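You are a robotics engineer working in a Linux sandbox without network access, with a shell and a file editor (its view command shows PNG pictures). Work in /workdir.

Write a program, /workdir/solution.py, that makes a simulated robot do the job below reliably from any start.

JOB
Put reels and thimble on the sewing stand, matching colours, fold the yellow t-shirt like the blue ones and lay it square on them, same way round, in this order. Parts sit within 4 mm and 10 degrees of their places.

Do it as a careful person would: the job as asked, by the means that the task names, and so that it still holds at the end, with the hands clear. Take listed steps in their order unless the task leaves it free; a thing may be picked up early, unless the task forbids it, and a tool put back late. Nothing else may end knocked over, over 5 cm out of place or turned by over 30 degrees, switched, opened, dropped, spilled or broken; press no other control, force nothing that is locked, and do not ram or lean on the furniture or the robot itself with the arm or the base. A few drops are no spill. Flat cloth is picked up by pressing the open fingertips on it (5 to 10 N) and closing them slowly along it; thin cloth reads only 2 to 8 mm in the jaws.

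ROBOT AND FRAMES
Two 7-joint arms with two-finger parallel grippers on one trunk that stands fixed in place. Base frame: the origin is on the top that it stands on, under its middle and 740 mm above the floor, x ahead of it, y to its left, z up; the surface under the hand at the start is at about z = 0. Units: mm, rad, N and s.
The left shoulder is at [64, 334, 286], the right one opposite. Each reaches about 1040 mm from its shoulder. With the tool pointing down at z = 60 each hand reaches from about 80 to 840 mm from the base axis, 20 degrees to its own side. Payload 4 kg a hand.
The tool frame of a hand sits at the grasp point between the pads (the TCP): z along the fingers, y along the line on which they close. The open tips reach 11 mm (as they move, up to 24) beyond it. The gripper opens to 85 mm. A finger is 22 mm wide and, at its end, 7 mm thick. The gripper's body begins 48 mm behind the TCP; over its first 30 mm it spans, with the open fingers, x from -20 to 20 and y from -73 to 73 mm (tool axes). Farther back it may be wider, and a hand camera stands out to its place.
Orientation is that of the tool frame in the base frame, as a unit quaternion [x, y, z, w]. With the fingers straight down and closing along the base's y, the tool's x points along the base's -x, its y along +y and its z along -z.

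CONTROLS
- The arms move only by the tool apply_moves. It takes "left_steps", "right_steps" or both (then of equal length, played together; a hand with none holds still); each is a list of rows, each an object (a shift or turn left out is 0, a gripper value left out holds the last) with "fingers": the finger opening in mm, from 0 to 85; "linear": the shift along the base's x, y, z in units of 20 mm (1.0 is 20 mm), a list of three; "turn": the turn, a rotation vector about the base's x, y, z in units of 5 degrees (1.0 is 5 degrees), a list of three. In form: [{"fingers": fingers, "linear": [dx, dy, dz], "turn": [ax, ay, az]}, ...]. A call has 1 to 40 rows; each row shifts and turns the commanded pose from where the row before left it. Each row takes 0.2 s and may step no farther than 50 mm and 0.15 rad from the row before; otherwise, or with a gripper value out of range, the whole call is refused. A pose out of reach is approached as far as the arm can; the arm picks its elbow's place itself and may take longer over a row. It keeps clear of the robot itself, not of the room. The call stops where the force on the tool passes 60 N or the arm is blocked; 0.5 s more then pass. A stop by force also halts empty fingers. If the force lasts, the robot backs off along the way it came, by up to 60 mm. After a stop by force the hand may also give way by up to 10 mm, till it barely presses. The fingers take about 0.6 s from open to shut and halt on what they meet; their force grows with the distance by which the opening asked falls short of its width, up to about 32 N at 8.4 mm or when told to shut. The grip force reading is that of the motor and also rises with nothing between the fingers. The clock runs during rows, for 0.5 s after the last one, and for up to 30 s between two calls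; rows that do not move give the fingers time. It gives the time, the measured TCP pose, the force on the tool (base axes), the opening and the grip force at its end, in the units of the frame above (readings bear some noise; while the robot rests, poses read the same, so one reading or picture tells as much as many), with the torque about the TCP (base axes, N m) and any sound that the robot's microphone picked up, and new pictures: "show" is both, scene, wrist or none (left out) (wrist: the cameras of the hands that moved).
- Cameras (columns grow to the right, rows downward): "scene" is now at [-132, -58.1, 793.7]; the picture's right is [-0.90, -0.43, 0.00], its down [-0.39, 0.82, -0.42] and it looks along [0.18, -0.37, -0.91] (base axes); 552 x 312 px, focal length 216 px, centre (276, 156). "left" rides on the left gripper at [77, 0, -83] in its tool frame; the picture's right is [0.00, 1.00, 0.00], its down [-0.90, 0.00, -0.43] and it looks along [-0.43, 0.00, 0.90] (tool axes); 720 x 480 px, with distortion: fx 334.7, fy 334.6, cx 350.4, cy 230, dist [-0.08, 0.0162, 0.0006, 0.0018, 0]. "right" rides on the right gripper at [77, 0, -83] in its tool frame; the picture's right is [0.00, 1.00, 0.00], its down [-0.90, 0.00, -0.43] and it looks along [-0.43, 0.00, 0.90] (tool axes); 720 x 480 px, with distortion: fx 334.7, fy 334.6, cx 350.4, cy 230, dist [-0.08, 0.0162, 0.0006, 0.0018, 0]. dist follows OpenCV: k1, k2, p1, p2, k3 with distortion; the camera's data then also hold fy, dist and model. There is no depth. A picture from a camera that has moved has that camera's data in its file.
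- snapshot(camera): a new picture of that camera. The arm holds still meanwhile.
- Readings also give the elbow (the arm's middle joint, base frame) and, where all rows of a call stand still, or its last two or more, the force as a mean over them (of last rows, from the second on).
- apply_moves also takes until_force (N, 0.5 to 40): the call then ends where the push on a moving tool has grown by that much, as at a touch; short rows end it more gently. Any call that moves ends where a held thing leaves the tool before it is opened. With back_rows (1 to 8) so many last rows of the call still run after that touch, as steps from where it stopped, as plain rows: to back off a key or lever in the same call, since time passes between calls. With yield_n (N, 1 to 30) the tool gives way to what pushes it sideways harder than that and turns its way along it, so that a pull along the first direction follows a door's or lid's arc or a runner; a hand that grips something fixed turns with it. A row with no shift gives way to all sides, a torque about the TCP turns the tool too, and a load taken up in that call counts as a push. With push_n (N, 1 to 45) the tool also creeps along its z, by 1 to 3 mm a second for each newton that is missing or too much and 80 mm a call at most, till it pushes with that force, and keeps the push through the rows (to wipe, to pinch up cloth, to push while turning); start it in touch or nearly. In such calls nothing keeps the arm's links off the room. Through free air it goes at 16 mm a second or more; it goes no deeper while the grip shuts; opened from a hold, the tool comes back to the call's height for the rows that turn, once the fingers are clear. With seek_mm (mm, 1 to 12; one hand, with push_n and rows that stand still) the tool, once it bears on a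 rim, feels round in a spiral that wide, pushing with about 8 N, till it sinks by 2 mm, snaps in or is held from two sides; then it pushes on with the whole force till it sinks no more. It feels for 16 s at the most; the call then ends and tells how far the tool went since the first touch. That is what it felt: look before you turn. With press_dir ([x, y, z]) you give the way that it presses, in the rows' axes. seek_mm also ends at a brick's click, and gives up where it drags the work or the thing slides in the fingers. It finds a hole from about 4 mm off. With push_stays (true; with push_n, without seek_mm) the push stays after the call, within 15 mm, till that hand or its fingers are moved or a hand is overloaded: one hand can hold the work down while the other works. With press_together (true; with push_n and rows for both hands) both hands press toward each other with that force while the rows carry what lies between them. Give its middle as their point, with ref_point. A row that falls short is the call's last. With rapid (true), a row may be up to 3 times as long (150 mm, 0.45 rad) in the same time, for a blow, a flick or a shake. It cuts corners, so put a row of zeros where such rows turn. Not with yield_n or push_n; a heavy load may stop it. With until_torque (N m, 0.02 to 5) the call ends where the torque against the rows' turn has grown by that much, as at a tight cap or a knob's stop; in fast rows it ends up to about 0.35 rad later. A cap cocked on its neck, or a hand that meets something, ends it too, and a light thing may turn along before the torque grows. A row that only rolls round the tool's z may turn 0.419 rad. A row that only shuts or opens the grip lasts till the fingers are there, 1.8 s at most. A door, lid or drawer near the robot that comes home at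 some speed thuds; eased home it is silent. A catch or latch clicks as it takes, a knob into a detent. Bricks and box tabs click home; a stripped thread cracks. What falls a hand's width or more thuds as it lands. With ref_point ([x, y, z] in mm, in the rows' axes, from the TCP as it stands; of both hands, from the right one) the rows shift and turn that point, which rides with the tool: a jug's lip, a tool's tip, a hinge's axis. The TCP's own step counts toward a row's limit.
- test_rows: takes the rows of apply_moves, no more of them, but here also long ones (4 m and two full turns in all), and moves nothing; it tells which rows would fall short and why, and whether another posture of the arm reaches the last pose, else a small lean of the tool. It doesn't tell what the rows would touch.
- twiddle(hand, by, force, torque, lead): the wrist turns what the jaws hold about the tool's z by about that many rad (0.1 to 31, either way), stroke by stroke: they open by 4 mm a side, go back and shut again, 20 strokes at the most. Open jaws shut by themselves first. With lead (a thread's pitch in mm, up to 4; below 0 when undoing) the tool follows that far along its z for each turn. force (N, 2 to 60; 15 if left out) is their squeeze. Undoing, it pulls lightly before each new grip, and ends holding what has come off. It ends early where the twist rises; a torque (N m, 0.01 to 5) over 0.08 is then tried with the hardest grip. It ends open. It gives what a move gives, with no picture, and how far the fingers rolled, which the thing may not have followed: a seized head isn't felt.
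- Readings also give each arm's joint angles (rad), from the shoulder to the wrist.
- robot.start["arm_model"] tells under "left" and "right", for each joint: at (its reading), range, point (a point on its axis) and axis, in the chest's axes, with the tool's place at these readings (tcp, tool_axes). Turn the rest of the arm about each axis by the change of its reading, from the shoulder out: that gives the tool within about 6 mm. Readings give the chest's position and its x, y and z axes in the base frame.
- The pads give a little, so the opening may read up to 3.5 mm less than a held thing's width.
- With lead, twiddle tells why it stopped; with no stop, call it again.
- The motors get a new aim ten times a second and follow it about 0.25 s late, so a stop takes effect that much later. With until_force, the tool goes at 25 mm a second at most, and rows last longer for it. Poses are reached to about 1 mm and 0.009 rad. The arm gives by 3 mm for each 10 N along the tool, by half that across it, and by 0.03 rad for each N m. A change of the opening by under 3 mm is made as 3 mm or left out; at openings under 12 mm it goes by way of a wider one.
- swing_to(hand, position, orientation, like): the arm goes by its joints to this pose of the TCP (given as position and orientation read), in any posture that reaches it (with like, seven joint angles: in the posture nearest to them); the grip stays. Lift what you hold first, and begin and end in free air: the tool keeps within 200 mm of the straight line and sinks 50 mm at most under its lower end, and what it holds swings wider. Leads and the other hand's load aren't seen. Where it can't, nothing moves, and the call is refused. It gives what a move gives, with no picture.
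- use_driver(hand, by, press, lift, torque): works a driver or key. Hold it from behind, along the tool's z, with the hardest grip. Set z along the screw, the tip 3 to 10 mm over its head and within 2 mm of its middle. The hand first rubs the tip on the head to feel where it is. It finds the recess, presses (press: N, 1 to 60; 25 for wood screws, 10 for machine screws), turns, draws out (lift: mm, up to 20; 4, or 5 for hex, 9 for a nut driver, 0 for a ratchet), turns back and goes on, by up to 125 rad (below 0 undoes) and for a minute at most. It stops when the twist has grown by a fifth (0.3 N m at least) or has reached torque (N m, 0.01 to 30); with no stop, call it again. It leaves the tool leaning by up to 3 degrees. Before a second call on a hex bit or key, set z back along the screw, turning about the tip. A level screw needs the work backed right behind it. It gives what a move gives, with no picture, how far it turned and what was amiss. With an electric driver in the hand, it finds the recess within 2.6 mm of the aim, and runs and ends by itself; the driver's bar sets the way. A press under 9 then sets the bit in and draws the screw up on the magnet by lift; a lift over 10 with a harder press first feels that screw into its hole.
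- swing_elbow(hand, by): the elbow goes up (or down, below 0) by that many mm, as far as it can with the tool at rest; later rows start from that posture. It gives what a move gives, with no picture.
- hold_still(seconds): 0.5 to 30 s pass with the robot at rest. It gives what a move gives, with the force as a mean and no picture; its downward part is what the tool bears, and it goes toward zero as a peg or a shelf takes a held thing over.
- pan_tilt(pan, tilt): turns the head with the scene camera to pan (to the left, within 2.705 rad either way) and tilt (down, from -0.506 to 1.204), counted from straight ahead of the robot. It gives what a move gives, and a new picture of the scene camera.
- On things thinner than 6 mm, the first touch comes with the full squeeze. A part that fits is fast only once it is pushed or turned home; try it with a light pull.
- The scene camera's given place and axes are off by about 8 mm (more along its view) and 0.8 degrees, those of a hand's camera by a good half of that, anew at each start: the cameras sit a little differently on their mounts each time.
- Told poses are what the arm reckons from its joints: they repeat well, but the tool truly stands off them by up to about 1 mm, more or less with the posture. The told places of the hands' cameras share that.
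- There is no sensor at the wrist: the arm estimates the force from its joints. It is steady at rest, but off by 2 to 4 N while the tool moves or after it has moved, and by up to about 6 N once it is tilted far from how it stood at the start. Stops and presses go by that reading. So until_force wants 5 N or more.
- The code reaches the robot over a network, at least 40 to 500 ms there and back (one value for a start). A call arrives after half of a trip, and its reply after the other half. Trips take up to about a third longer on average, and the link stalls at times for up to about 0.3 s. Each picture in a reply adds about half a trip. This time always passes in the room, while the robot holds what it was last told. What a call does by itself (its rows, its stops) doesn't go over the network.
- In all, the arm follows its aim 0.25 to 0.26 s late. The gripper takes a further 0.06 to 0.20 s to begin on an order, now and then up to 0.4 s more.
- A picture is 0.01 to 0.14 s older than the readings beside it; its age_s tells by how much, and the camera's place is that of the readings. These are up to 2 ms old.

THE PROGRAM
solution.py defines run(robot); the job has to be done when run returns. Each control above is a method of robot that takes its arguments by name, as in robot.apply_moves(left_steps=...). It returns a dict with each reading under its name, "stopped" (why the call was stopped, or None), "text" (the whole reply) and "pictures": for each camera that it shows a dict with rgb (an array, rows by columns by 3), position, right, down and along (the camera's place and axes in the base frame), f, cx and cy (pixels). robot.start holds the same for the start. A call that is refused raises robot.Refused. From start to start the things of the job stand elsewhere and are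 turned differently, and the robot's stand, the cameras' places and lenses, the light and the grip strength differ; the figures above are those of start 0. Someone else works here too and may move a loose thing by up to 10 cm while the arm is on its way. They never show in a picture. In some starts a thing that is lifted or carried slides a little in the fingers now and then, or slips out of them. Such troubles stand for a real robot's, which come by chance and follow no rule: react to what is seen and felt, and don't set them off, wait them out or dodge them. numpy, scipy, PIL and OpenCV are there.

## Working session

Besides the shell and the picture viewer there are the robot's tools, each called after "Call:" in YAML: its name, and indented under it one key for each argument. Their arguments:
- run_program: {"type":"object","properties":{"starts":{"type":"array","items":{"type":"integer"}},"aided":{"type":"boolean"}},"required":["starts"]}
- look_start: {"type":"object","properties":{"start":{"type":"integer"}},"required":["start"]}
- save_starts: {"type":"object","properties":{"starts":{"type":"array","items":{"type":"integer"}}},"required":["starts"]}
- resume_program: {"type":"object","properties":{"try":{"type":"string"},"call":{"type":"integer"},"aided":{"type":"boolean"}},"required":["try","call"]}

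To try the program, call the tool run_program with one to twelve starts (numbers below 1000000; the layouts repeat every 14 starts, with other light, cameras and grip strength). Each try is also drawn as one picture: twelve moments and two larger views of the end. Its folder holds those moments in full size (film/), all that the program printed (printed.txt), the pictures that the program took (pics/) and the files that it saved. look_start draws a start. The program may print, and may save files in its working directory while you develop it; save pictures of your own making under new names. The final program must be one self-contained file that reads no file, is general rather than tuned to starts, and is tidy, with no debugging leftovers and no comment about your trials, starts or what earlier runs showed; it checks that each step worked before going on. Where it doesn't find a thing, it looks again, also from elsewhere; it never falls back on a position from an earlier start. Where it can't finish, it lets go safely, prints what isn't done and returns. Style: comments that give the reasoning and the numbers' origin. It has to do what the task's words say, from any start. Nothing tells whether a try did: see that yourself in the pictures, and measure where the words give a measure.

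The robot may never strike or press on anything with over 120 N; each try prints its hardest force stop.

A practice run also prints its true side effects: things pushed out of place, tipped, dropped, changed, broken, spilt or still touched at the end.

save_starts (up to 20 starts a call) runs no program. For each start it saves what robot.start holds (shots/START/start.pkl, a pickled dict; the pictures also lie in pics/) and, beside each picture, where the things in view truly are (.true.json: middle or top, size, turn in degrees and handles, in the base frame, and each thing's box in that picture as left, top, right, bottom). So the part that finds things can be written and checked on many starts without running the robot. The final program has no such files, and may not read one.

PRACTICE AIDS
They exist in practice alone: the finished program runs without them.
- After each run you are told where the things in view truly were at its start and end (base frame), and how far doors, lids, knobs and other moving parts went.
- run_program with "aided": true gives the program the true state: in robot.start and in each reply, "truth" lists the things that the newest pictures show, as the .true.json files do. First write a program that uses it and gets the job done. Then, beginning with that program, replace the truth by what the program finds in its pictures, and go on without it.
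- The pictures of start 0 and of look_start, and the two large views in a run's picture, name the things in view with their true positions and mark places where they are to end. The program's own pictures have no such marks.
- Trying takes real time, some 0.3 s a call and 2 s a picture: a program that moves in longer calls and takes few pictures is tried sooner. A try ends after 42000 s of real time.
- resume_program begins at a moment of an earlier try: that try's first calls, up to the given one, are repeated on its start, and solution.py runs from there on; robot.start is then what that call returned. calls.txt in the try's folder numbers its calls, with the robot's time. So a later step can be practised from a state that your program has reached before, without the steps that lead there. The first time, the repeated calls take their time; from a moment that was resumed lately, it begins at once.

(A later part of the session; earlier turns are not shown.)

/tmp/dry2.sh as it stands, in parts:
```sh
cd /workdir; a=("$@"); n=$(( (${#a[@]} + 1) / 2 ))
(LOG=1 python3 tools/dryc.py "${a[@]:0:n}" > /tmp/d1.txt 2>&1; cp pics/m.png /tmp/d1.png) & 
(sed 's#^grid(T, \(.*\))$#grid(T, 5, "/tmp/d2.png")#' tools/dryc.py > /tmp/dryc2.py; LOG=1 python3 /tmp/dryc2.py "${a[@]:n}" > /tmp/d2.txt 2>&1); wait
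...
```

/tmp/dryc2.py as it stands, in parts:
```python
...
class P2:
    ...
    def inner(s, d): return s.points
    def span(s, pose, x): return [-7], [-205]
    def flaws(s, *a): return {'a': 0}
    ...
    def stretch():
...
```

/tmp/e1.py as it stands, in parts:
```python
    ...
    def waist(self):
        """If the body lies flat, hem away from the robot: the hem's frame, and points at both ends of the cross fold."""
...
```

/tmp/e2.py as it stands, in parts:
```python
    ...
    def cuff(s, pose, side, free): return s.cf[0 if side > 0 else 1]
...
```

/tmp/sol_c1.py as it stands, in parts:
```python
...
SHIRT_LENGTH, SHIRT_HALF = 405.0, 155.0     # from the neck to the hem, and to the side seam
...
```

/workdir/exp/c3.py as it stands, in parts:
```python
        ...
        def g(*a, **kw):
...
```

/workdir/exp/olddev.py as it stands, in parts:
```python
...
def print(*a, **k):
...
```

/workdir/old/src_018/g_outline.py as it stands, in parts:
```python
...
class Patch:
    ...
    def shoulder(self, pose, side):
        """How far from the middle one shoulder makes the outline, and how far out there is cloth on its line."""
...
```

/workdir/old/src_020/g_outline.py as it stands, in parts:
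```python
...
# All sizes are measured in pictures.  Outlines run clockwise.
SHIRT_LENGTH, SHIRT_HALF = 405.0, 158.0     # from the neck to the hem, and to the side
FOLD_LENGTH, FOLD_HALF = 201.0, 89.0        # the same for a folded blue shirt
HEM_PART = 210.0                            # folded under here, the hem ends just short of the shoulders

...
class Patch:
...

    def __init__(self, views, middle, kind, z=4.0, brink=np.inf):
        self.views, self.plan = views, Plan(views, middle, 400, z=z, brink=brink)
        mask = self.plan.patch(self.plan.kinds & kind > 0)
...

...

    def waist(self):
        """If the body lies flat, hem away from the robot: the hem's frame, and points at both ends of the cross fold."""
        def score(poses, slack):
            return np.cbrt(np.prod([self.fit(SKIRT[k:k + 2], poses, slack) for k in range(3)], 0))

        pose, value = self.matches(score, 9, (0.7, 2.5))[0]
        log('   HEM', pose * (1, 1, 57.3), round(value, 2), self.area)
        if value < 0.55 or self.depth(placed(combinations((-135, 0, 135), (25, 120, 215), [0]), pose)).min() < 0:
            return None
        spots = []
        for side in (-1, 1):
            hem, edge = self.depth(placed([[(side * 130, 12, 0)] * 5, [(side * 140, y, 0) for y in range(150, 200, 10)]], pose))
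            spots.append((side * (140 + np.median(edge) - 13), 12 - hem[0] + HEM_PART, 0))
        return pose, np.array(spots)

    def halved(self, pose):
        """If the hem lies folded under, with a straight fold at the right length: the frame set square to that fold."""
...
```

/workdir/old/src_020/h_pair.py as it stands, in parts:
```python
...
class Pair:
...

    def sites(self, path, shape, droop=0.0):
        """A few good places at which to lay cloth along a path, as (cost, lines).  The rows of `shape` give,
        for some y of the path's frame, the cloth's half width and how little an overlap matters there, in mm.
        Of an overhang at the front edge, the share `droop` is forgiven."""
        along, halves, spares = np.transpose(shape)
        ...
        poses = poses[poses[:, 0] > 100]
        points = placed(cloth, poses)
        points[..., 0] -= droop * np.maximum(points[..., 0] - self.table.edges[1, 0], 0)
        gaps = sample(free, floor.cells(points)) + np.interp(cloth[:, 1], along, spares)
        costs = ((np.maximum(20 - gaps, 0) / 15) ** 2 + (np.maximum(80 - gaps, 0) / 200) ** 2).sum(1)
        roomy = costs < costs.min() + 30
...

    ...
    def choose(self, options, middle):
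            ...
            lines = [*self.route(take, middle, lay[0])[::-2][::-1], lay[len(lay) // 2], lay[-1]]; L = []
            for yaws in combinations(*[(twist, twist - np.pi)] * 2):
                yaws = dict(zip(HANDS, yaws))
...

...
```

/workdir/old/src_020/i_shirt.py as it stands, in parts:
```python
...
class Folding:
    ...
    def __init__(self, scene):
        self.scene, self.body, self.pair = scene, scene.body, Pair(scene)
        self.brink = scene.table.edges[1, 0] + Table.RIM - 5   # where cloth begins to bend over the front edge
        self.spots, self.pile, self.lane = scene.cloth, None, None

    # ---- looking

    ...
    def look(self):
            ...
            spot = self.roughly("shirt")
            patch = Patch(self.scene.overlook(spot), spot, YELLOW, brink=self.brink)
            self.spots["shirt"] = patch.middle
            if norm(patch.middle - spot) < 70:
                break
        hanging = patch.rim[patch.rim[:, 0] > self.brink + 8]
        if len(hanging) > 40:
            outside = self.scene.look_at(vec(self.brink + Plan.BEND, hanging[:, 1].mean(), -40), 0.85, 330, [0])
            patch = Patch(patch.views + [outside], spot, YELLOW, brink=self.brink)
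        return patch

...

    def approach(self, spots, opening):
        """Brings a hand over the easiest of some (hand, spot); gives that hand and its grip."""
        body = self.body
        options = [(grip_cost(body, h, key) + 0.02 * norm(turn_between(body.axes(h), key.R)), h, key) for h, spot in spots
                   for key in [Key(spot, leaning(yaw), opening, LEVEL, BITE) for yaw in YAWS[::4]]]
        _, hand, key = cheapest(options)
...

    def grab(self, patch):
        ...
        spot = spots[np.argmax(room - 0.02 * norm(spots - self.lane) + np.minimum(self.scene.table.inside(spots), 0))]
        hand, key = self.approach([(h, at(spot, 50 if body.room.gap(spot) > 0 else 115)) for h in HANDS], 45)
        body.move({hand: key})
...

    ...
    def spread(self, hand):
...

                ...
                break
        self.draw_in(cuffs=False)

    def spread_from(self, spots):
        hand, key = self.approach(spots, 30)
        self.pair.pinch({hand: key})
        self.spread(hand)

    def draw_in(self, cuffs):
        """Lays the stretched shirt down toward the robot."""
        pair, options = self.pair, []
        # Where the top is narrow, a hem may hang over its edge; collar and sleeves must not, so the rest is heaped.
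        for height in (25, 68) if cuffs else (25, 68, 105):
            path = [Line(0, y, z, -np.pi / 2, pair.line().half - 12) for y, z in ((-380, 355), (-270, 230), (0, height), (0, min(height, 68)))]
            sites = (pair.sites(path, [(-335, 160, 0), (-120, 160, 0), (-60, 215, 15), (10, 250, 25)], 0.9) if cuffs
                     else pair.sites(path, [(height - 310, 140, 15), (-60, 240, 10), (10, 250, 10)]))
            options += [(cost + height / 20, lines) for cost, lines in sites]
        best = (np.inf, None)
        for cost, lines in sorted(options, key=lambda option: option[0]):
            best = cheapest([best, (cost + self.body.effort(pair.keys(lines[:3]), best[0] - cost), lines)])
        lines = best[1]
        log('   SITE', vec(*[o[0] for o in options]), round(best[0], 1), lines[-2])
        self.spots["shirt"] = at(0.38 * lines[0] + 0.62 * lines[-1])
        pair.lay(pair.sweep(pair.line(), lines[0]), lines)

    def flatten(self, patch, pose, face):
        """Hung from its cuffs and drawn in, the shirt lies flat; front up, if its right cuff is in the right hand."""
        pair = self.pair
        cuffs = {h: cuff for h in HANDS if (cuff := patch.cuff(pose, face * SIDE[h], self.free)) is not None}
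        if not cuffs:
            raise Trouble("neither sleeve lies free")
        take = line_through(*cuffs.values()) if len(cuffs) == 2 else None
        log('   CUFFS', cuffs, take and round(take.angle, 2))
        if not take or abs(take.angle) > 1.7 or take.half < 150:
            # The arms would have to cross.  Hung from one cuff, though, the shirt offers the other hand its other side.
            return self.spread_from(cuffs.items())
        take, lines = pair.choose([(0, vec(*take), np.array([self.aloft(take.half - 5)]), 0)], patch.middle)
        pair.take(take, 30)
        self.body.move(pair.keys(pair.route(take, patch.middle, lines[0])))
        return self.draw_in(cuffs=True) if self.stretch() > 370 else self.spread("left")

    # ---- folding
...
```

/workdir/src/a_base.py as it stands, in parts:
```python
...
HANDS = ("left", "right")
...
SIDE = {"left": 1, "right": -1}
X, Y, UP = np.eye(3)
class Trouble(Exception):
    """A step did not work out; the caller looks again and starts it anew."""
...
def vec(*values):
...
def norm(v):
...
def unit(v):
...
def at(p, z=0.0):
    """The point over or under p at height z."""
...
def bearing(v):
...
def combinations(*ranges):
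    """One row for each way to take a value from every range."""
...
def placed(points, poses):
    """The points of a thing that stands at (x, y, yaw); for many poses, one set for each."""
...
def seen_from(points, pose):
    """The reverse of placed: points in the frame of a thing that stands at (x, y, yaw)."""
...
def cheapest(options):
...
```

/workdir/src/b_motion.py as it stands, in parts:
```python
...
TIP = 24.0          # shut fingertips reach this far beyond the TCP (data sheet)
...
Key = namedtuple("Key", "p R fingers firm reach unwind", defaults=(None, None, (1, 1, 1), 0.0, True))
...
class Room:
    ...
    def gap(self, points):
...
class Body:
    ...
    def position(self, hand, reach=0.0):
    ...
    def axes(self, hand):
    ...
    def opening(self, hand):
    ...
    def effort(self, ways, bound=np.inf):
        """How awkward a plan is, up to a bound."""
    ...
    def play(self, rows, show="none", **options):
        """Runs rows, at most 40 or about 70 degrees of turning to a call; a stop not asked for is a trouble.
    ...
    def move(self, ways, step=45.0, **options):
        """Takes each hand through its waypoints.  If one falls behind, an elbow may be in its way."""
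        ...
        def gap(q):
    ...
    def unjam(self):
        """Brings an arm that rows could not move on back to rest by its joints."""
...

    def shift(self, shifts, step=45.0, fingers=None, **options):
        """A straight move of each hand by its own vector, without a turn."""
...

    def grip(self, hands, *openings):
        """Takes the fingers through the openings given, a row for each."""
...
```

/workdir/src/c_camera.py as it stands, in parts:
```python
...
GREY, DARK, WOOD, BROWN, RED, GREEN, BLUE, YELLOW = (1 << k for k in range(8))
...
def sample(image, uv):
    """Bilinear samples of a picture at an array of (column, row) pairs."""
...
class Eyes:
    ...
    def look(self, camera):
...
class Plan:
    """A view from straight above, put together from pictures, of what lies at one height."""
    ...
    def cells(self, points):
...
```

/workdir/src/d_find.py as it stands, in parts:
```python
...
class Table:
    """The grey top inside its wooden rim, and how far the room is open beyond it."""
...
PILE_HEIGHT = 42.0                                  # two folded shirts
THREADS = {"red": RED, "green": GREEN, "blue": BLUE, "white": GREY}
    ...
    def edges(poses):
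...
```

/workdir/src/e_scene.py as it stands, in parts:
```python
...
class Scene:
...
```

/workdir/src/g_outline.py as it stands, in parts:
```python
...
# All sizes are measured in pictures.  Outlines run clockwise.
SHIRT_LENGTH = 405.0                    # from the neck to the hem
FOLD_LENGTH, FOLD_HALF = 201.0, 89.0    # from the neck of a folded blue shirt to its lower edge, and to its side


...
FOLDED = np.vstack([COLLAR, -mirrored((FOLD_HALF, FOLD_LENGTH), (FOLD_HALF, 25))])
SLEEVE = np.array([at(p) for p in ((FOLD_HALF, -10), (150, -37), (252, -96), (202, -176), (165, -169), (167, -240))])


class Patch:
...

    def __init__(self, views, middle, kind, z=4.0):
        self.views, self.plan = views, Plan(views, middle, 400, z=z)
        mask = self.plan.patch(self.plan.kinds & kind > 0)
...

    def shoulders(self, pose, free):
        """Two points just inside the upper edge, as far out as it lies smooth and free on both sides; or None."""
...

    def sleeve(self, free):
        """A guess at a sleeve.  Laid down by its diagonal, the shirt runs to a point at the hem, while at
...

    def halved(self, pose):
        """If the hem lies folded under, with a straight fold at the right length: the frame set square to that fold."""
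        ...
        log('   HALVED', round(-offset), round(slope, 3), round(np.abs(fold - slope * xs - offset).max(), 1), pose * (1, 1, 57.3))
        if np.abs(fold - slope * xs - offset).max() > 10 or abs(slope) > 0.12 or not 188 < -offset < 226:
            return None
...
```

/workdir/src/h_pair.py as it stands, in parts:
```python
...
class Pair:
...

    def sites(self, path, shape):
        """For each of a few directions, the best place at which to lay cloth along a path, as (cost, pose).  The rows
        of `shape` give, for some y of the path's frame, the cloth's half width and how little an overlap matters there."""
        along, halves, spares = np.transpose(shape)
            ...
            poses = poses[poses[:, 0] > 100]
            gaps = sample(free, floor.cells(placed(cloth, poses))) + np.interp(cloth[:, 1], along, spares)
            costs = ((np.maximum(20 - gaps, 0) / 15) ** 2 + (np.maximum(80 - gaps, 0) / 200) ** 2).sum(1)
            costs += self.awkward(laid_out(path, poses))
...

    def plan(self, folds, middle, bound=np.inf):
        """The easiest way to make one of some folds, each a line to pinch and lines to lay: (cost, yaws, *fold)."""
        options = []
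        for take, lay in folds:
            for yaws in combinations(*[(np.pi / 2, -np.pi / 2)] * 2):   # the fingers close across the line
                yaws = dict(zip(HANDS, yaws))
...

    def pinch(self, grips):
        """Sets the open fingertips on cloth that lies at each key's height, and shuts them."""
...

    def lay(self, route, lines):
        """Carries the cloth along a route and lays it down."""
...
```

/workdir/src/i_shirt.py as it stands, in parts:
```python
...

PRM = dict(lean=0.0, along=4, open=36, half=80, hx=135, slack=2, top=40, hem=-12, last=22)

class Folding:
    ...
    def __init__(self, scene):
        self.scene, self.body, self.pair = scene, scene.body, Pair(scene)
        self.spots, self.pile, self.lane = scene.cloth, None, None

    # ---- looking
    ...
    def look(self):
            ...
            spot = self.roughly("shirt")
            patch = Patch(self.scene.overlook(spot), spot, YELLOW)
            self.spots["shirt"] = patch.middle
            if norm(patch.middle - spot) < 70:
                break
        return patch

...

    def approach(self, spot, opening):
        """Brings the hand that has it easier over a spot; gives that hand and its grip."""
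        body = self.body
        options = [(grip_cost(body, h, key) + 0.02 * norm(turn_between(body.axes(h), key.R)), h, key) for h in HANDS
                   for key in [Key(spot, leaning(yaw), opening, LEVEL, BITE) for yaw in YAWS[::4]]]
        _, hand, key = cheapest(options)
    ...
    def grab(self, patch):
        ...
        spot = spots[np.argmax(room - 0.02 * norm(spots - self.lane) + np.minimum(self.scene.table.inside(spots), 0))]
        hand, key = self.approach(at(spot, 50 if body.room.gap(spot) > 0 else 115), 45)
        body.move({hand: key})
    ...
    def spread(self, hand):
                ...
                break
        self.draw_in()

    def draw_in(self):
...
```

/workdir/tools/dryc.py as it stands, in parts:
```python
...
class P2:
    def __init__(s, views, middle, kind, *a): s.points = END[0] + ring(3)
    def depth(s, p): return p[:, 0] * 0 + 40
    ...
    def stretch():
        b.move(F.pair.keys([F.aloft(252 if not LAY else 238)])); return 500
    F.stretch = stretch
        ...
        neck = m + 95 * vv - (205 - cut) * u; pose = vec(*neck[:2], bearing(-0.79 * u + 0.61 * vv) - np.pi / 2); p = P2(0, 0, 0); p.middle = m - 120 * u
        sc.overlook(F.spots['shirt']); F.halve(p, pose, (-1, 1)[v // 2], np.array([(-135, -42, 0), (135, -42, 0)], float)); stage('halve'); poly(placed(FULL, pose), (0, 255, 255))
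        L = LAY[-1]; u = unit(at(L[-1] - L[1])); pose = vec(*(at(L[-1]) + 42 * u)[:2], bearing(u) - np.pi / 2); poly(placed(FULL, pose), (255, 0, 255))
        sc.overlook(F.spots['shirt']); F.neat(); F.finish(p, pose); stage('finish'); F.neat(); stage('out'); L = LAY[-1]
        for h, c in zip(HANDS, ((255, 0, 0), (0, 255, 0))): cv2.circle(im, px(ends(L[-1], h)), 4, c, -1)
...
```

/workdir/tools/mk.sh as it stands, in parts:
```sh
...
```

```bash
cd /workdir && cp old/src_020/c_camera.py src/c_camera.py && cat > /tmp/e.py <<'EOF'
exec(open('tools/sub.py').read())
# ---- outline
sub('g_outline', '''SHIRT_LENGTH = 405.0                    # from the neck to the hem
FOLD_LENGTH, FOLD_HALF = 201.0, 89.0    # from the neck of a folded blue shirt to its lower edge, and to its side
''', '''SHIRT_LENGTH, SHIRT_HALF = 405.0, 158.0     # from the neck to the hem, and to the side
FOLD_LENGTH, FOLD_HALF = 201.0, 89.0        # the same for a folded blue shirt
''')
sub('g_outline', '''(165, -169), (167, -240))])
''', '''(165, -169), (167, -240))])
SKIRT = -mirrored((SHIRT_HALF, 0), (SHIRT_HALF, -180))      # counted from the middle of the hem
''')
sub('g_outline', '''kind, z=4.0):
        self.views, self.plan = views, Plan(views, middle, 400, z=z)''', '''kind, z=4.0, brink=np.inf):
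        self.views, self.plan = views, Plan(views, middle, 400, z=z, brink=brink)''')
between('g_outline', '    def shoulders(', '    def sleeve(', '''    def cuff(self, pose, out, free):
        """The free point next to a sleeve's upper edge at x = out, or None if there is none beyond the shoulder."""
        points = self.inner(8)
        points = points[(self.depth(points) < 11) & free(points)]
        x, y, _ = seen_from(points, pose).T
        ways = np.where((x * np.sign(out) > 135) & (y > -190), np.hypot(x - out, y + 60), np.inf)
        return at(points[ways.argmin()]) if np.isfinite(ways).any() else None

''')
sub('g_outline', '    def halved(', '''    def waist(self):
        """If the body lies flat, hem away from the robot: the hem's frame, and in it the hem's two ends, set 20 mm in."""
        def score(poses, slack):
            return np.cbrt(np.prod([self.fit(SKIRT[k:k + 2], poses, slack) for k in range(3)], 0))

        pose, value = self.matches(score, 9, (0.7, 2.5))[0]
        log('   HEM', pose * (1, 1, 57.3), round(value, 2), self.area)
        if value < 0.55 or self.depth(placed(combinations((-135, 0, 135), (25, 120, 215), [0]), pose)).min() < 0:
            return None
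        spots = []
        for side in (-1, 1):
            hem, edge = self.depth(placed([[(side * 130, 12, 0)] * 5, [(side * 140, y, 0) for y in range(150, 200, 10)]], pose))
            spots.append((side * (140 + np.median(edge) - 20), 12 - hem[0], 0))
        return pose, np.array(spots)

    def halved(''')
sub('g_outline', 'not 188 < -offset < 226', 'not 192 < -offset < 219')
# ---- pair
sub('h_pair', '''    def sites(self, path, shape):
        """For each of a few directions, the best place at which to lay cloth along a path, as (cost, pose).  The rows
        of `shape` give, for some y of the path's frame, the cloth's half width and how little an overlap matters there."""''',
'''    def sites(self, path, shape, droop=0.0):
        """For each of a few directions, the best place at which to lay cloth along a path, as (cost, pose).  The rows
        of `shape` give, for some y of the path's frame, the cloth's half width and how little an overlap matters there.
        Of an overhang at the front edge, the share `droop` is forgiven."""''')
sub('h_pair', '''            gaps = sample(free, floor.cells(placed(cloth, poses))) + np.interp(cloth[:, 1], along, spares)
''', '''            points = placed(cloth, poses)
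            points[..., 0] -= droop * np.maximum(points[..., 0] - self.table.edges[1, 0], 0)
            gaps = sample(free, floor.cells(points)) + np.interp(cloth[:, 1], along, spares)
''')
sub('h_pair', '''    def plan(self, folds, middle, bound=np.inf):
        """The easiest way to make one of some folds, each a line to pinch and lines to lay: (cost, yaws, *fold)."""''',
'''    def plan(self, folds, middle, bound=np.inf, twist=np.pi / 2):
        """The easiest way to make one of some folds, each a line to pinch and lines to lay: (cost, yaws, *fold).
        The fingers close at the angle `twist` to the line."""''')
sub('h_pair', '''combinations(*[(np.pi / 2, -np.pi / 2)] * 2):   # the fingers close across the line''', '''combinations(*[(twist, twist - np.pi)] * 2):''')
between('h_pair', '    def pinch(', '    def lay(', '''    def pinch(self, grips, least=1.5):
        """Sets the open fingertips on cloth that lies at each key's height, and shuts them on `least` mm or more of it."""
        body, hands = self.body, list(grips)
        for heights, deeper in (((110, 40), 0.5), ((40,), 2.5)):
            body.move({h: [grips[h]._replace(p=grips[h].p + z * UP) for z in heights] for h in hands})
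            rows = {}
            for h in hands:
                # The lowest corner of the shut fingers is to graze what lies under the cloth.
                depth = body.position(h, TIP - deeper)[2] - 11 * abs(body.axes(h)[2, 0]) - grips[h].p[2]
                rises = [-0.4 * depth] * 2 + [-0.1 * depth] * 2 + [0.05] * 6 + [5] * 2
                rows[h] = [{"linear": [0, 0, float(rise) / 20], "fingers": grips[h].fingers * (k < 5)} for k, rise in enumerate(rises)]
            body.play(rows)
            hands = [h for h in hands if not self.holds(h) or body.opening(h) < least]
            if not hands:
                return
        self.let_go(grips)
        raise Trouble("the fingers shut on too little")

    def take(self, line, opening, least=1.5):
        """Pinches with both hands at the ends of a line."""
        here, grips = self.line(), {h: keys[0] for h, keys in self.keys([line], opening=opening).items()}
        way = self.sweep(here._replace(half=max(here.half, 150)), line._replace(z=line.z + 200, half=max(line.half, 150)))
        self.body.move({h: [key._replace(p=ends(over, h), firm=LOOSE) for over in way[len(way) // 2 - 1:]]
                        for h, key in grips.items()})
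        self.pinch(grips, least)

''')
sub('b_motion', '    def shift(self', '''    def persist(self, step):
        """Does a step, and does it anew after a trouble."""
        for _ in range(3):
            self.unjam()
            with suppress(Trouble):
                return step()
        raise Trouble("the arms do not get free")

    def shift(self''')
# ---- shirt
sub('i_shirt', "PRM = dict(lean=0.0, along=4, open=36, half=80, hx=135, slack=2, top=40, hem=-12, last=22)", "PRM = dict(lean=0.0, open=36, half=80, slack=2, mid=33, last=22, hem=218, out=205, least=1.5)")
sub('i_shirt', '''        self.spots, self.pile, self.lane = scene.cloth, None, None
''', '''        self.brink = scene.table.edges[1, 0] + Table.RIM - 5   # where cloth begins to bend over the front edge
        self.spots, self.pile, self.lane = scene.cloth, None, None
        self.stale = 0      # grows with each stage and mishap since the shirt was last taken up as a heap
''')
sub('i_shirt', '''spot, YELLOW)
            self.spots["shirt"] = patch.middle
            if norm(patch.middle - spot) < 70:
                break
''', '''spot, YELLOW, brink=self.brink)
            self.spots["shirt"] = patch.middle
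            if norm(patch.middle - spot) < 70:
                break
        hanging = patch.rim[patch.rim[:, 0] > self.brink + 8]
        if len(hanging) > 40:
            outside = self.scene.look_at(vec(self.brink + Plan.BEND, hanging[:, 1].mean(), -40), 0.85, 330, [0])
            patch = Patch(patch.views + [outside], spot, YELLOW, brink=self.brink)
''')
sub('i_shirt', '''    def approach(self, spot, opening):
        """Brings the hand that has it easier over a spot; gives that hand and its grip."""''', '''    def approach(self, spots, opening):
        """Brings a hand over the easiest of some (hand, spot); gives that hand and its grip."""''')
sub('i_shirt', "key.R)), h, key) for h in HANDS\n", "key.R)), h, key) for h, spot in spots\n")
sub('i_shirt', "self.approach(at(spot, 50 if body.room.gap(spot) > 0 else 115), 45)", "self.approach([(h, at(spot, 50 if body.room.gap(spot) > 0 else 115)) for h in HANDS], 45)")
between('i_shirt', '        self.draw_in()\n', None, '''        self.draw_in(cuffs=False)

    def spread_from(self, spots):
        hand, key = self.approach(spots, 30)
        self.pair.pinch({hand: key})
        self.spread(hand)

    def draw_in(self, cuffs):
        """Lays the stretched shirt down toward the robot."""
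        pair, options = self.pair, []
        # Where the top is narrow, a hem may hang over its edge; collar and sleeves must not, so the rest is heaped.
        for height in (25, 68) if cuffs else (25, 68, 105):
            way = ((-380 - 20 * cuffs, 355 + 20 * cuffs), (-270 - 15 * cuffs, 230 + 15 * cuffs), (0, height), (0, min(height, 68)))
            path = [Line(0, y, z, -np.pi / 2, pair.line().half - 12) for y, z in way]
            sites = (pair.sites(path, [(-350, 160, 0), (-130, 160, 0), (-70, 215, 15), (10, 240, 25)], 0.9) if cuffs
                     else pair.sites(path, [(height - 310, 140, 15), (-60, 240, 10), (10, 250, 10)]))
            options += [(cost + height / 20, laid_out(path, site)) for cost, site in sites]
        best = (np.inf, None)
        for cost, lines in sorted(options, key=lambda option: option[0]):
            best = cheapest([best, (cost + self.body.effort(pair.keys(lines[:3]), best[0] - cost), lines)])
        lines = best[1]
        log('   SITE', vec(*[o[0] for o in options]), round(best[0], 1), lines[-2])
        self.spots["shirt"] = at(0.38 * lines[0] + 0.62 * lines[-1])
        pair.lay(pair.sweep(pair.line(), lines[0]), lines)

    def flatten(self, patch, pose, face):
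        """Hung from its sleeves and drawn in, the shirt lies flat; front up, if its right sleeve is in the right hand."""
        def cuffs(out):
            return {h: cuff for h in HANDS if (cuff := patch.cuff(pose, face * SIDE[h] * out, self.free)) is not None}

        pair, holds, fold = self.pair, cuffs(PRM['out']), None
        if not holds:
            raise Trouble("neither sleeve lies free")
        log('   CUFFS', face, {h: np.int_(seen_from(p, pose))[:2].tolist() for h, p in holds.items()})
        if len(holds) == 2 and abs((take := line_through(*holds.values())).angle) < 2.2:
            cost, *fold = pair.plan([(vec(*take), np.array([self.aloft(take.half - 5)]))], patch.middle, 8, twist=0)
            log('   CHOSEN', round(cost, 1), round(take.angle, 2))
        if not fold:
            # The arms would have to cross.  Hung from one cuff, though, the shirt offers the other hand its other side.
            return self.spread_from(cuffs(290).items())
        pair.yaws = fold[0]
        pair.take(take, 30)
        self.body.move(pair.keys(pair.route(take, patch.middle, fold[2][0])))
        return self.draw_in(cuffs=True) if self.stretch() > 300 else self.spread("left")

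    # ---- folding

    def fold(self, middle, opening, least, yaws, take, lines):
        self.pair.yaws = yaws
        self.pair.take(Line(*take), opening, least)
        self.spots["shirt"] = at(0.33 * lines[0] + 0.67 * lines[-1])
        self.pair.lay(self.pair.route(take, middle, lines[0]), lines)

    def halve(self, pose, corners):
        """Lifts the flat shirt across its middle and lays it down with the hem half under the collar half."""
        order, hem = 1 if np.sin(pose[2]) < 0 else -1, PRM['hem']
        take = laid_out([line_through(*(corners + hem * Y)[::order])], pose)[0]
        path = [Line(0, y, z, order * np.pi / 2, take[4] - PRM['slack']) for y, z in ((hem + 85, hem + 25), (hem - 25, hem - 40), (0, 22))]
        middle, best = placed((0, hem, 0), pose), (np.inf,)
        for cost, site in sorted(self.pair.sites(path, [(-12, 160, 0), (60, 215, 10), (180, 175, 0), (hem, 100, 0)]), key=lambda option: option[0]):
            effort, *fold = self.pair.plan([(take, laid_out(path, site))], middle, best[0] - cost)
            if fold:
                neck = vec(*placed((0, FOLD_LENGTH, 0), site)[:2], site[2])
                after = self.plan_sides(neck, lambda x: -FOLD_LENGTH, best[0] - cost - effort)[0]
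                best = cheapest([best, (cost + effort + after, fold)])
                log('   OPTION', site * (1, 1, 57.3), vec(cost, effort, after))
        log('   CHOSEN', round(best[0], 1), vec(*best[1][0].values()), best[1][2][-1][[0, 1, 3]])
        self.fold(middle, PRM['mid'], 1.5, *best[1])

    def plan_sides(self, pose, bottom_at, bound=np.inf):
        """A plan to lift the halved shirt along the line of one side fold and lay it on the pile, both sides under."""
        half, folds = PRM['half'], []
        way = [(150, 360, 0), (90, 272, 0), (-28, 258, 0), (-97, 187, 0), (-40, 135, 0), (20, 78, 0.5), (60, 52, 1), (half, PRM['last'], 1)]
        for side, order in combinations((1, -1), (1, -1)):
            bottom = bottom_at(side * half)
            target = vec(*placed((0, -(bottom + FOLD_LENGTH) / 2 + 2, 0), self.pile)[:2], self.pile[2])

            def line(x, z, lean):
                spots = [vec(side * x, y, z) for y in (min(-34, 383 + 2 * bottom), bottom + 16)]
                return line_through(*spots[::int(order)], -side * lean * PRM['lean'] * X)

            lines = laid_out([line(x, PILE_HEIGHT + z, lean) for x, z, lean in way], target)
            lines[:-1, 4] -= 2
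            folds.append((laid_out([line(half, 0, 0)], pose)[0], lines))
        return self.pair.plan(folds, placed((0, -110, 0), pose), bound)

    def finish(self, patch, pose):
        cost, *fold = self.plan_sides(pose, lambda x: patch.span(pose, [x])[1][0])
        log('   CHOSEN', round(cost, 1), vec(*fold[0].values()), fold[1][[0, 1, 3]], fold[2][-1][[0, 1, 3]])
        self.fold(placed((0, -110, 0), pose), PRM['open'], PRM['least'], *fold)

    # ---- the whole

    def neat(self):
        """Whether the shirt lies on the pile as asked."""
        patch = self.view_pile(placed((0, -FOLD_LENGTH / 2, 0), self.pile), YELLOW, PILE_HEIGHT + 14)
        self.spots["shirt"], flaws = patch.middle, patch.flaws(self.pile)
        log('   NEAT', {k: round(float(v), 2) for k, v in flaws.items()})
        return max(flaws.values()) < 1

    def advance(self):
        """Takes the shirt one stage on from how it lies; tells whether it is done."""
        if self.pile is None:
            self.find_pile()
            self.find_lane()
        patch = self.look()
        self.stale += 1
        if self.stale > 9 or patch.area < 55000:    # a heap; the halved shirt covers 75000 square mm
            self.stale = 0
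            self.spread(self.grab(patch))
            return False
        pose, face = patch.collar()
        if face > 0 and (halved := patch.halved(pose)) is not None:
            self.find_pile()
            self.finish(patch, halved)
            self.stale = 9
            return self.body.persist(self.neat)
        if face >= 0 and (waist := patch.waist()):
            self.halve(*waist)
        elif face:
            self.flatten(patch, pose, face)
        else:
            self.spread_from([(h, patch.sleeve(self.free)) for h in HANDS])
        return False

    def put_down(self):
        """Lowers the shirt, if it hangs, onto the lane and lets go.  Only one hand keeps it, so it cannot be torn."""
        body = self.body
        keeps = sorted((h for h in HANDS if self.pair.holds(h) and body.position(h)[2] > 80), key=lambda h: h in body.jammed)[:1]
        with suppress(Trouble):
            body.grip([h for h in HANDS if h not in keeps], 30)
            if keeps:
                self.spots["shirt"] = self.lane
                body.persist(lambda: body.move({h: [Key(at(self.lane + SIDE[h] * 120 * Y, z), DOWN, None, LOOSE)
                                                    for z in (300, 70 if h in keeps else 300)] for h in HANDS}))
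        with suppress(Trouble):
            self.pair.let_go(HANDS)

    def run(self):
        """Tells whether the shirt ends folded on the pile."""
        for _ in range(40):
            try:
                self.body.unjam()
                if self.advance():
                    return True
            except Trouble as trouble:
                log('   TROUBLE', trouble)
                self.stale += 2
                self.put_down()
        return False
''')
EOF
python3 /tmp/e.py && cat tools/lib.py | head -30; cat /tmp/n.py; cat tools/ends.py; cat tools/pinches.py
```

```text
import glob, sys
for _f in sorted(glob.glob('/workdir/src/[a-z]_*.py')): exec(compile(open(_f).read(), _f, 'exec'))
def load(f):
    """picture saved by Spy -> View, json"""
    f = f.rsplit('.', 1)[0]; j = json.load(open(f + '.json')); pic = dict(j['cam'], rgb=cv2.imread(f + '.png')[..., ::-1].copy())
    return View(pic), j
def tool(st, h): return vec(*st[h + '_position']), Rot.from_quat(st[h + '_orientation']).as_matrix()
def grid(T, cols, out='/workdir/pics/m.png'):
    H = max(t.shape[0] for t in T); W = max(t.shape[1] for t in T)
    T = [np.pad(np.uint8(np.clip(t, 0, 255)), ((0, H - t.shape[0] + 2), (0, W - t.shape[1] + 2), (0, 0))) for t in T]
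    while len(T) % cols: T.append(T[0] * 0)
    cv2.imwrite(out, np.vstack([np.hstack(T[i:i + cols]) for i in range(0, len(T), cols)])[..., ::-1])
def text(im, s, p=(3, 13), c=(255, 255, 255)):
    p = tuple(int(a) for a in p); cv2.putText(im, s, p, 0, 0.42, (0, 0, 0), 3); cv2.putText(im, s, p, 0, 0.42, c, 1); return im
import sys; A = sys.argv[1:]
exec(open('/workdir/tools/ortho.py').read().split("if __name__")[0]); import re
for s in A[1:]:
    d=f'/workdir/runs/{A[0]}_start{s}'
    for r in replay(d):
        if r[2]!='end' or r[1]=='scene': continue
        L=open(d+'/log.txt').read().split(f"#{r[3]['call']} pic")[0]
        pile=vec(*map(float,re.findall(r'PILE \[([^\]]*)\]',L)[-1].split()))/(1,1,57.3)
        p=Patch([getview(r)],placed((0,-100,0),pile),YELLOW,56); print(s,end=''); print('     ',{k: round(float(v), 2) for k, v in p.flaws(pile).items()})
"""ends.py run starts... : the last fold from above (with the pile's outline) and from the side"""
import sys; A = sys.argv[1:]
exec(open('/workdir/tools/ortho.py').read().split("if __name__")[0]); T = []
for s in A[1:]:
    for r in replay(f'/workdir/runs/{A[0]}_start{s}'):
        if r[2] not in os.environ.get('TAGS', 'end,aside').split(',') or r[1] == 'scene': continue
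        v = getview(r); t = r[3]['truth']['folded blue t-shirt']; c = vec(*t['centre'][:2], 55); yaw = np.radians(t['yaw'])
        if r[2] == 'aside': T.append(cv2.resize(zoom(v, c, half=190, k=1, label=s), (380, 380))); continue
        P = placed(combinations(np.arange(190, -190, -1), np.arange(-190, 190), [58])[:, [1, 0, 2]].reshape(380, 380, 3), (*c[:2], yaw))
        im = np.uint8(np.clip(sample(v.rgb, v.project(P)) * 150 / np.median(v.rgb[np.abs(v.colour).max(2) < .1]), 0, 255))
        cv2.rectangle(im, (190 - 91, 190 - 110), (190 + 91, 190 + 110), (255, 0, 0)); y = r[3]['truth'].get('yellow t-shirt', {})
        T.append(text(im, f"{s} #{r[3]['call']} top {y.get('top_z')}"))
grid(T, int(os.environ.get('COLS', 3)))
import sys, re, glob, collections
for run in sys.argv[1:]:
    D = collections.defaultdict(list)
    for d in sorted(glob.glob(f'/workdir/runs/{run}_start*')):
        st = ''; L = open(d + '/log.txt').read().split('\n')
        for i, l in enumerate(L):
            if 'STAGE' in l: st = l.split()[1]
            if re.match(r'#\d+ pinch 1\d', l) and 'w' in l:
                ws = re.findall(r'([lr]):\[[^\]]*\] w(\S+)', l)
                if max(float(w) for _, w in ws) < 25: D[st].append('/'.join(w for _, w in ws) + '(' + re.search(r' r(\d+)', l)[1] + ')')
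    for k, v in D.items(): print(run, k, ' '.join(v) if k not in ('spread', 'grab') else ' '.join(x.split('(')[0] for x in v))
```

```bash
cd /workdir && cat > /tmp/e.py <<'EOF'
exec(open('tools/sub.py').read())
between('g_outline', '    def flaws(', None, '''    def flaws(self, pile):
        """By how much the outline misses each rule for a neat fold on the pile, as a share of what is allowed."""
        rim = seen_from(self.rim, pile)[:, :2]
        off = rim - rim.mean(0)
        edges = np.array([[np.median(rim[sign * off[:, k] > np.abs(off[:, 1 - k]), k]) for k in (0, 1)] for sign in (-1, 1)])
        errors = edges - ((-FOLD_HALF, -FOLD_LENGTH), (FOLD_HALF, 2))
        necks = placed(combinations(edges[:, 0].mean() + (-10, 0, 10), edges[1, 1] + (-16, -8, 0), [0]), pile)
        lines = [self.neckline(vec(*neck[:2], pile[2])) for neck in necks]
        log('   EDGES', errors.ravel(), np.abs(edges - (rim.min(0), rim.max(0))).ravel(), np.array(lines) * 1000)
        # The job allows 25 mm and, for what sticks out, 15 mm; a fifth is kept for the error of measuring.
        return {"edges": np.abs(errors).max() / 20, "size": np.abs(errors[1] - errors[0]).max() / 20,
                "sticking out": np.abs(edges - (rim.min(0), rim.max(0) - (0, 10))).max() / 12,
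                "corners": (1 - self.area / np.prod(edges[1] - edges[0])) / 0.07, "collar": 0.018 / max(*lines, 1e-3)}
''')
EOF
python3 /tmp/e.py; for r in 020 021; do python3 /tmp/n.py $r $(ls -d runs/${r}_* | sed 's/.*start//'); done
```

```text
0   EDGES [  7.9 -42.9   8.2   3.9] [ 2.  24.2  1.5 12.8] [51.6 48.2 51.4 33.1 34.6 35.  -1.6 -7.3 -0.6]
      {'edges': 2.14, 'size': 2.34, 'sticking out': 2.02, 'corners': -0.22, 'collar': 0.35}
1   EDGES [  6.4 -24.6   2.1   4.1] [ 2.8  3.7  6.3 18.1] [-5.5 53.5 46.3  1.9 56.5 50.8  0.8 26.1 28.4]
      {'edges': 1.23, 'size': 1.43, 'sticking out': 0.68, 'corners': -0.07, 'collar': 0.32}
12   EDGES [ 10.9 -33.2  12.4  -2.9] [ 2.1 10.   2.6 14.6] [23.1 41.6 41.  17.2 38.  33.2 11.7  7.6 20.1]
      {'edges': 1.66, 'size': 1.51, 'sticking out': 0.83, 'corners': -0.18, 'collar': 0.43}
13   EDGES [  0.2 -13.8  10.   -2. ] [ 3.   5.   3.1 12.8] [ 2.4  2.6 12.4  6.2 45.2 44.9  3.6 46.4 48.8]
      {'edges': 0.69, 'size': 0.59, 'sticking out': 0.41, 'corners': -0.12, 'collar': 0.37}
15   EDGES [ 27.2 -13.8   8.5   7.6] [ 3.3 10.4  1.4 10.4] [41.9 49.1 47.5 41.1 47.8 47.6 19.  29.3 32.2]
      {'edges': 1.36, 'size': 1.07, 'sticking out': 0.86, 'corners': -0.42, 'collar': 0.37}
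2   EDGES [  5.2 -13.6  48.1  -4.3] [ 9.8  8.2  6.1 17. ] [11.9 22.5 45.3 11.7 20.  19.1  6.5  7.2  4.2]
      {'edges': 2.41, 'size': 2.15, 'sticking out': 0.82, 'corners': 0.26, 'collar': 0.4}
26   EDGES [  3.  -38.8   7.5  -3.8] [ 3.3 18.3  5.5 12.2] [46.2 44.  45.7 37.7 38.2 37.   3.5  4.6  0.7]
      {'edges': 1.94, 'size': 1.75, 'sticking out': 1.53, 'corners': -0.13, 'collar': 0.39}
3   EDGES [-18.6 -15.1  14.  -12.7] [ 3.3  9.1  8.1 11.1] [-6.7 30.4 34.7 -4.3 42.  46.6 -2.5 36.9 39.2]
      {'edges': 0.93, 'size': 1.63, 'sticking out': 0.76, 'corners': 0.05, 'collar': 0.39}
6   EDGES [-16.6  -2.1  27.7  -0.6] [ 7.8  1.8 10.7 16.9] [ 5.8 34.8 44.1  6.3 10.1  5.6 -3.1  2.4 -0.1]
      {'edges': 1.39, 'size': 2.22, 'sticking out': 0.89, 'corners': -0.05, 'collar': 0.41}
8   EDGES [ -0.6 -43.1  19.2  16.1] [13.3 31.7 17.  16.6] [ 9.3 10.2  7.1 12.1 10.   8.2  8.1  6.9  2.2]
      {'edges': 2.15, 'size': 2.96, 'sticking out': 2.64, 'corners': -0.05, 'collar': 1.49}
9   EDGES [23.  -8.1  1.9  1.2] [ 2.2 11.1  5.9 13.7] [10.1  6.9 16.8  8.7 35.3 35.8  8.6 37.2 32. ]
      {'edges': 1.15, 'size': 1.05, 'sticking out': 0.92, 'corners': -0.4, 'collar': 0.48}
14   EDGES [-0.3  8.2  0.5  5. ] [4.6 3.7 3.3 4.5] [ 3.8 -1.8 11.7 20.9 20.5 14.3 39.1 38.2 33. ]
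      {'edges': 0.41, 'size': 0.16, 'sticking out': 0.46, 'corners': 0.13, 'collar': 0.46}
```

```bash
cd /workdir && cat > src/y_run.py <<'EOF'


# ---------------------------------------------------------------- the job

def run(robot):
    scene = Scene(robot)
    parts, folded = [*THREADS, "thimble"], False
    try:
        sewing = Sewing(scene, scene.body.persist(scene.explore))
        parts = sewing.run()
        if sewing.stand:
            scene.body.room.things["stand"] = [(*sewing.stand.middle[:2], 72, 80)]  # cloth keeps a wider berth than fingers
        folded = Folding(scene).run()
        parts = sewing.run(doubt=True)  # the shirt may have brushed the stand
    except (Trouble, robot.Refused) as trouble:
        print("Stopped:", trouble)
    if parts:
        print("Not on the stand:", ", ".join(name if name == "thimble" else name + " reel" for name in parts))
    if not folded:
        print("The yellow t-shirt does not lie folded on the pile.")
EOF
cat > /tmp/e.py <<'EOF'
exec(open('tools/sub.py').read())
sub('f_parts', '''    def run(self):
        """Gives the parts that are not in their places at the end."""
        names, doubt, checked = [*THREADS, "thimble"], self.stand is None, False''', '''    def run(self, doubt=False):
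        """Gives the parts that are not in their places at the end.  In doubt, it first looks which are."""
        names, doubt, checked = [*THREADS, "thimble"], doubt or not self.stand, False''')
between('tools/dryc.py', "        sc.overlook(F.spots['shirt']); F.halve", "        sc.overlook(F.spots['shirt']); F.neat()", '''        p.cuff = lambda pose, out, free: placed((np.clip(out, -243, 243) * .98, -76, 0), pose); n = len(LAY)
        sc.overlook(F.spots['shirt']); F.flatten(p, pose, 1); stage('flatten' + 'X' * (F.pair.line().half > 235)); poly(placed(FULL, pose), (0, 255, 255))
        L = LAY[-1]; u = unit(at(L[-1] - L[0])); pose = vec(*(at(L[-1]) - (330 - 0.8 * (L[-2][2] - 25)) * u)[:2], bearing(u) - np.pi / 2); poly(placed(SKIRT, pose), (0, 128, 255))
        sc.overlook(F.spots['shirt']); F.halve(pose, np.array([(-138, 0, 0), (138, 0, 0)], float)); stage('halve')
        L = LAY[-1]; u = unit(at(L[0] - L[-1])); pose = vec(*(at(L[-1]) + 201 * u)[:2], bearing(u) - np.pi / 2); poly(placed(FULL, pose), (255, 0, 255))
''')
sub('tools/dryc.py', "252 if not LAY else 238", "252 if not LAY else 208")
EOF
python3 /tmp/e.py
cat > exp/c4.py <<'EOF'

_run = run
def run(robot):
    LIMIT[0] = SECONDS
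    n = int(os.getcwd().split('start')[-1]); k = STARTS.index(n); last = ['heap']; cycle = [0]; variant(k, 0); out = []
    def wrap_(cls, name):
        def deco(g): f = getattr(cls, name); setattr(cls, name, lambda *a, **kw: g(f, *a, **kw))
        return deco
    @wrap_(Eyes, '__init__')
    def _(f, s, *a): globals()['EYES'] = s; f(s, *a)
    @wrap_(Sewing, 'run')
    def _(f, s, **kw): r = f(s, **kw); out.append(r); return r
    for name in [n for n in ('grab', 'spread', 'flatten', 'halve', 'finish', 'push') if hasattr(Folding, n)]:
        @wrap_(Folding, name)
        def _(f, *a, name=name, **kw):
            log('   STAGE', name, round(time.time() - T0), PRM if name in ('halve', 'finish') else ''); last[0] = name; out.append(name[:2] + str(round((time.time() - T0) / 60)))
            try: return f(*a, **kw)
            except Trouble as e: last[0] = 'after'; out.append('!' + str(e)[:40]); raise
    @wrap_(Folding, 'look')
    def _(f, s):
        SPY.tag = last[0]; SPY.extra['brink'] = s.brink
        try: return f(s)
        finally: SPY.tag = ''; SPY.shirt()
    @wrap_(Folding, 'neat')
    def _(f, s):
        SPY.tag = 'end'; r = f(s); SPY.shirt(); SPY.tag = 'aside'; out.append('NEAT' if r else 'untidy')
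        with suppress(Trouble):
            for a in ASIDES: s.scene.look_at(placed((0, -95, 55), s.pile), 0.8, 300, [a])
        SPY.tag = ''; cycle[0] += 1; variant(k, cycle[0]); return r and (not AGAIN or time.time() - T0 > SECONDS - 1500)
    try: _run(Spy(robot))
    except TimeUp: out.append('TimeUp')
    except Exception: out.append(traceback.format_exc()[-500:])
    finally: print(k, round(SPY.t), round(time.time() - T0), *out)
def variant(k, c):
    pass
SECONDS, AGAIN, ASIDES = 4800, True, (-1.0, 1.2)
STARTS = [14, 29, 44, 17, 18, 174, 21, 50, 37, 25, 40, 41]
EOF
tools/mk.sh exp/c4.py; bash /tmp/dry2.sh 0:0 1:1 2:0 3:1 4:0 6:1 7:0 8:1 9:0 11:1 12:0 13:1
```

```text
built

0:0 | grab 25 S1.5 [ 155.5 -302.5  25.   0.  240.   0.   0. ] | spread 51 S1.8 [ 170.5 -317.5  25.   0.2 196.   0.   0. ] TypeError: can't multiply sequence by non-int of type 'numpy.bool'


7:0 | grab 32 S5.6 [150.5 291.5 68.  0. 240. | spread 56 S6.5 [135.5 336.5 105.  0. 196. TypeError: can't multiply sequence by non-int of type 'numpy.bool'
```

```bash
cd /workdir && sed -i "s/stage('flatten' + 'X' \* (F.pair.line().half > 235))/stage('flatten')/; s/F.flatten(p, pose, 1)/F.flatten(p, pose, 1 if np.sin(pose[2]) > 0 else -1)/" tools/dryc.py && bash /tmp/dry2.sh 0:0 1:1 2:0 3:1 4:0 6:1 7:0 8:1 9:0 11:1 12:0 13:1
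```

```text
0:0 | grab 25 S1.5 [ 155.5 -302.5  25.   0.  240.   0.   0. ] | spread 51 C2.5 -0.66 S2.8 [ 140.5 -332.5  25.   0.  196.   0.   0. ] | flatten 78 C8.1 [-1.6 -1.6] [ 425.5 -272.5    0.2] | halve 98 C3.6 [ 1.6 -1.6] [ 319.9 -215.4   -1.3] [350.5 139.4  -1.9] | finish 153 | out 158 
1:1 | grab 25 S2.0 [ 136.5 -291.5  25.   0.  240.   0.   0. ] | spread 49 C0.2 0.66 S2.4 [ 136.5 -321.5  25.   0.  196.   0.   0. ] | flatten 73 C7.4 [-1.6  1.6] [ 496.5 -321.5    0. ] | halve 93 C5.5 [ 1.6 -1.6] [ 407.  -401.5    1.6] [323.1 -26.5   1.5] | finish 132 | out 136 
2:0 | grab 25 S1.6 [ 203.5 -291.5  25.   0.2 240.   0.   0. ] | spread 50 C0.7 -0.42 S2.1 [ 173.5 -306.5  25.   0.2 196.   0.   0. ] | flatten 79 C5.5 [-1.6  1.6] [ 443.5 -201.5    0.5] | halve 103 C3.5 [ 1.6 -1.6] [ 399.6 -313.2    2. ] [307.3  -7.    1.8] | finish 145 | out 149 
3:1 | grab 31 S3.4 [ 218.5 -366.5  25.   0.5 240.   0.   0. ] | spread 55 C0.1 1.12 S3.3 [ 233.5 -366.5  25.   0.5 196.   0.   0. ] | flatten 84 C5.6 [-1.6 -1.6] [ 473.5 -291.5    0.2] | halve 105 C3.0 [ 1.6 -1.6] [ 367.9 -234.4    1.8] [249.6  68.6   1.5] | finish 151 | out 156 
4:0 | grab 32 S5.3 [ 256.5 -374.5  68.   0.5 240.   0.   0. ] | spread 55 C0.3 -0.19 S2.7 [ 136.5 -329.5  25.   0.  196.   0.   0. ] | flatten 76  ROOM -25 r13@331,-605,86 C10.8 [-1.6  1.6] [ 496.5 -329.5    0. ] | halve 95 C4.2 [ 1.6 -1.6] [ 407.  -249.5    1.6] [284.4  60.6   1.4] | finish 149 | out 154 
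6:1 | grab 26 S1.5 [ 174.5 -306.5  25.   0.  240.   0.   0. ] | spread 49 C0.1 0.66 S2.0 [ 174.5 -306.5  25.   0.2 196.   0.   0. ] | flatten 74 C5.8 [-1.6  1.6] [ 459.5 -276.5    0.2] | halve 95 C3.8 [ 1.6 -1.6] [ 353.9 -219.4   -1.3] [300.9 162.8  -2.1] | finish 148 | out 155 
7:0 | grab 32 S5.6 [150.5 291.5 68.  0. 240. | spread 56 C8 -0.66 S6.5 [135.5 336.5 105.  0. 196. | flatten 92 C10.5 [1.6 1.6] [570.5 126.5   0.2] | halve 113 C9.3 [-1.6 -1.6] [501.9  28.    1.8] [233.8  -3.9  -1.4] | finish 181 | out 187 
8:1 | grab 25 S2.1 [ 128.5 -306.5  25.   0.  240.   0.   0. ] | spread 49 C0.6 0.66 S3.6 [ 128.5 -336.5  25.   0.  196.   0.   0. ] | flatten 74 C13.3 [-1.6 -1.6] [ 398.5 -351.5    0. ] | halve 94 C5.4 [ 1.6 -1.6] [ 309.  -271.5   -1.6] [260.7 144.   -1.8] | finish 154  JUMP 0.8 | out 160 
9:0 | grab 30 S2.0 [ 211.5 -359.5  25.   0.2 240.   0.   0. ] | spread 55  ARMS -13 13/3 C0.4 -0.42 S3.1 [ 226.5 -359.5  25.   0.2 196.   0.   0. ] | flatten 79 C4.3 [-1.6 -1.6] [ 466.5 -359.5    0. ] | halve 99 C8.5 [-1.6 -1.6] [ 377.  -279.5    1.6] [373.4  70.2   1.2] | finish 140 | out 143 
11:1 | grab 29 S4.7 [ 147.5 -302.5  68.   0.  240.   0.   0. ] | spread 55 C0.7 0.66 S7.3 [ 162.5 -317.5  25.   0.2 196.   0.   0. ] | flatten 79 C26.5 [-1.6 -1.6] [ 357.5 -347.5    0. ] | halve 99 C7.1 [ 1.6 -1.6] [ 268.  -267.5   -1.6] [214.  175.2  -1.5] | finish 161  JUMP 0.7 | out 168 
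12:0 | grab 25 S2.7 [ 219.5 -336.5  25.   0.5 240.   0.   0. ] | spread 50 C0.2 -0.19 S2.4 [ 219.5 -321.5  25.   0.5 196.   0.   0. ] | flatten 72 C5.1 [-1.6 -1.6] [ 444.5 -201.5    0.5] | halve 92 C2.6 [ 1.6 -1.6] [ 400.6 -313.2    2. ] [278.  -21.3   2.1] | finish 132 | out 136 
13:1 | grab 28 S2.0 [ 204.5 -351.5  25.   0.2 240.   0.   0. ] | spread 53 C0.1 0.89 S2.7 [ 189.5 -351.5  25.   0.2 196.   0.   0. ] | flatten 81 C6.0 [-1.6 -1.6] [ 474.5 -351.5    0. ] | halve 105 C3.5 [ 1.6 -1.6] [ 385.  -271.5    1.6] [350.   70.6   1.3] | finish 156 | out 160 
```

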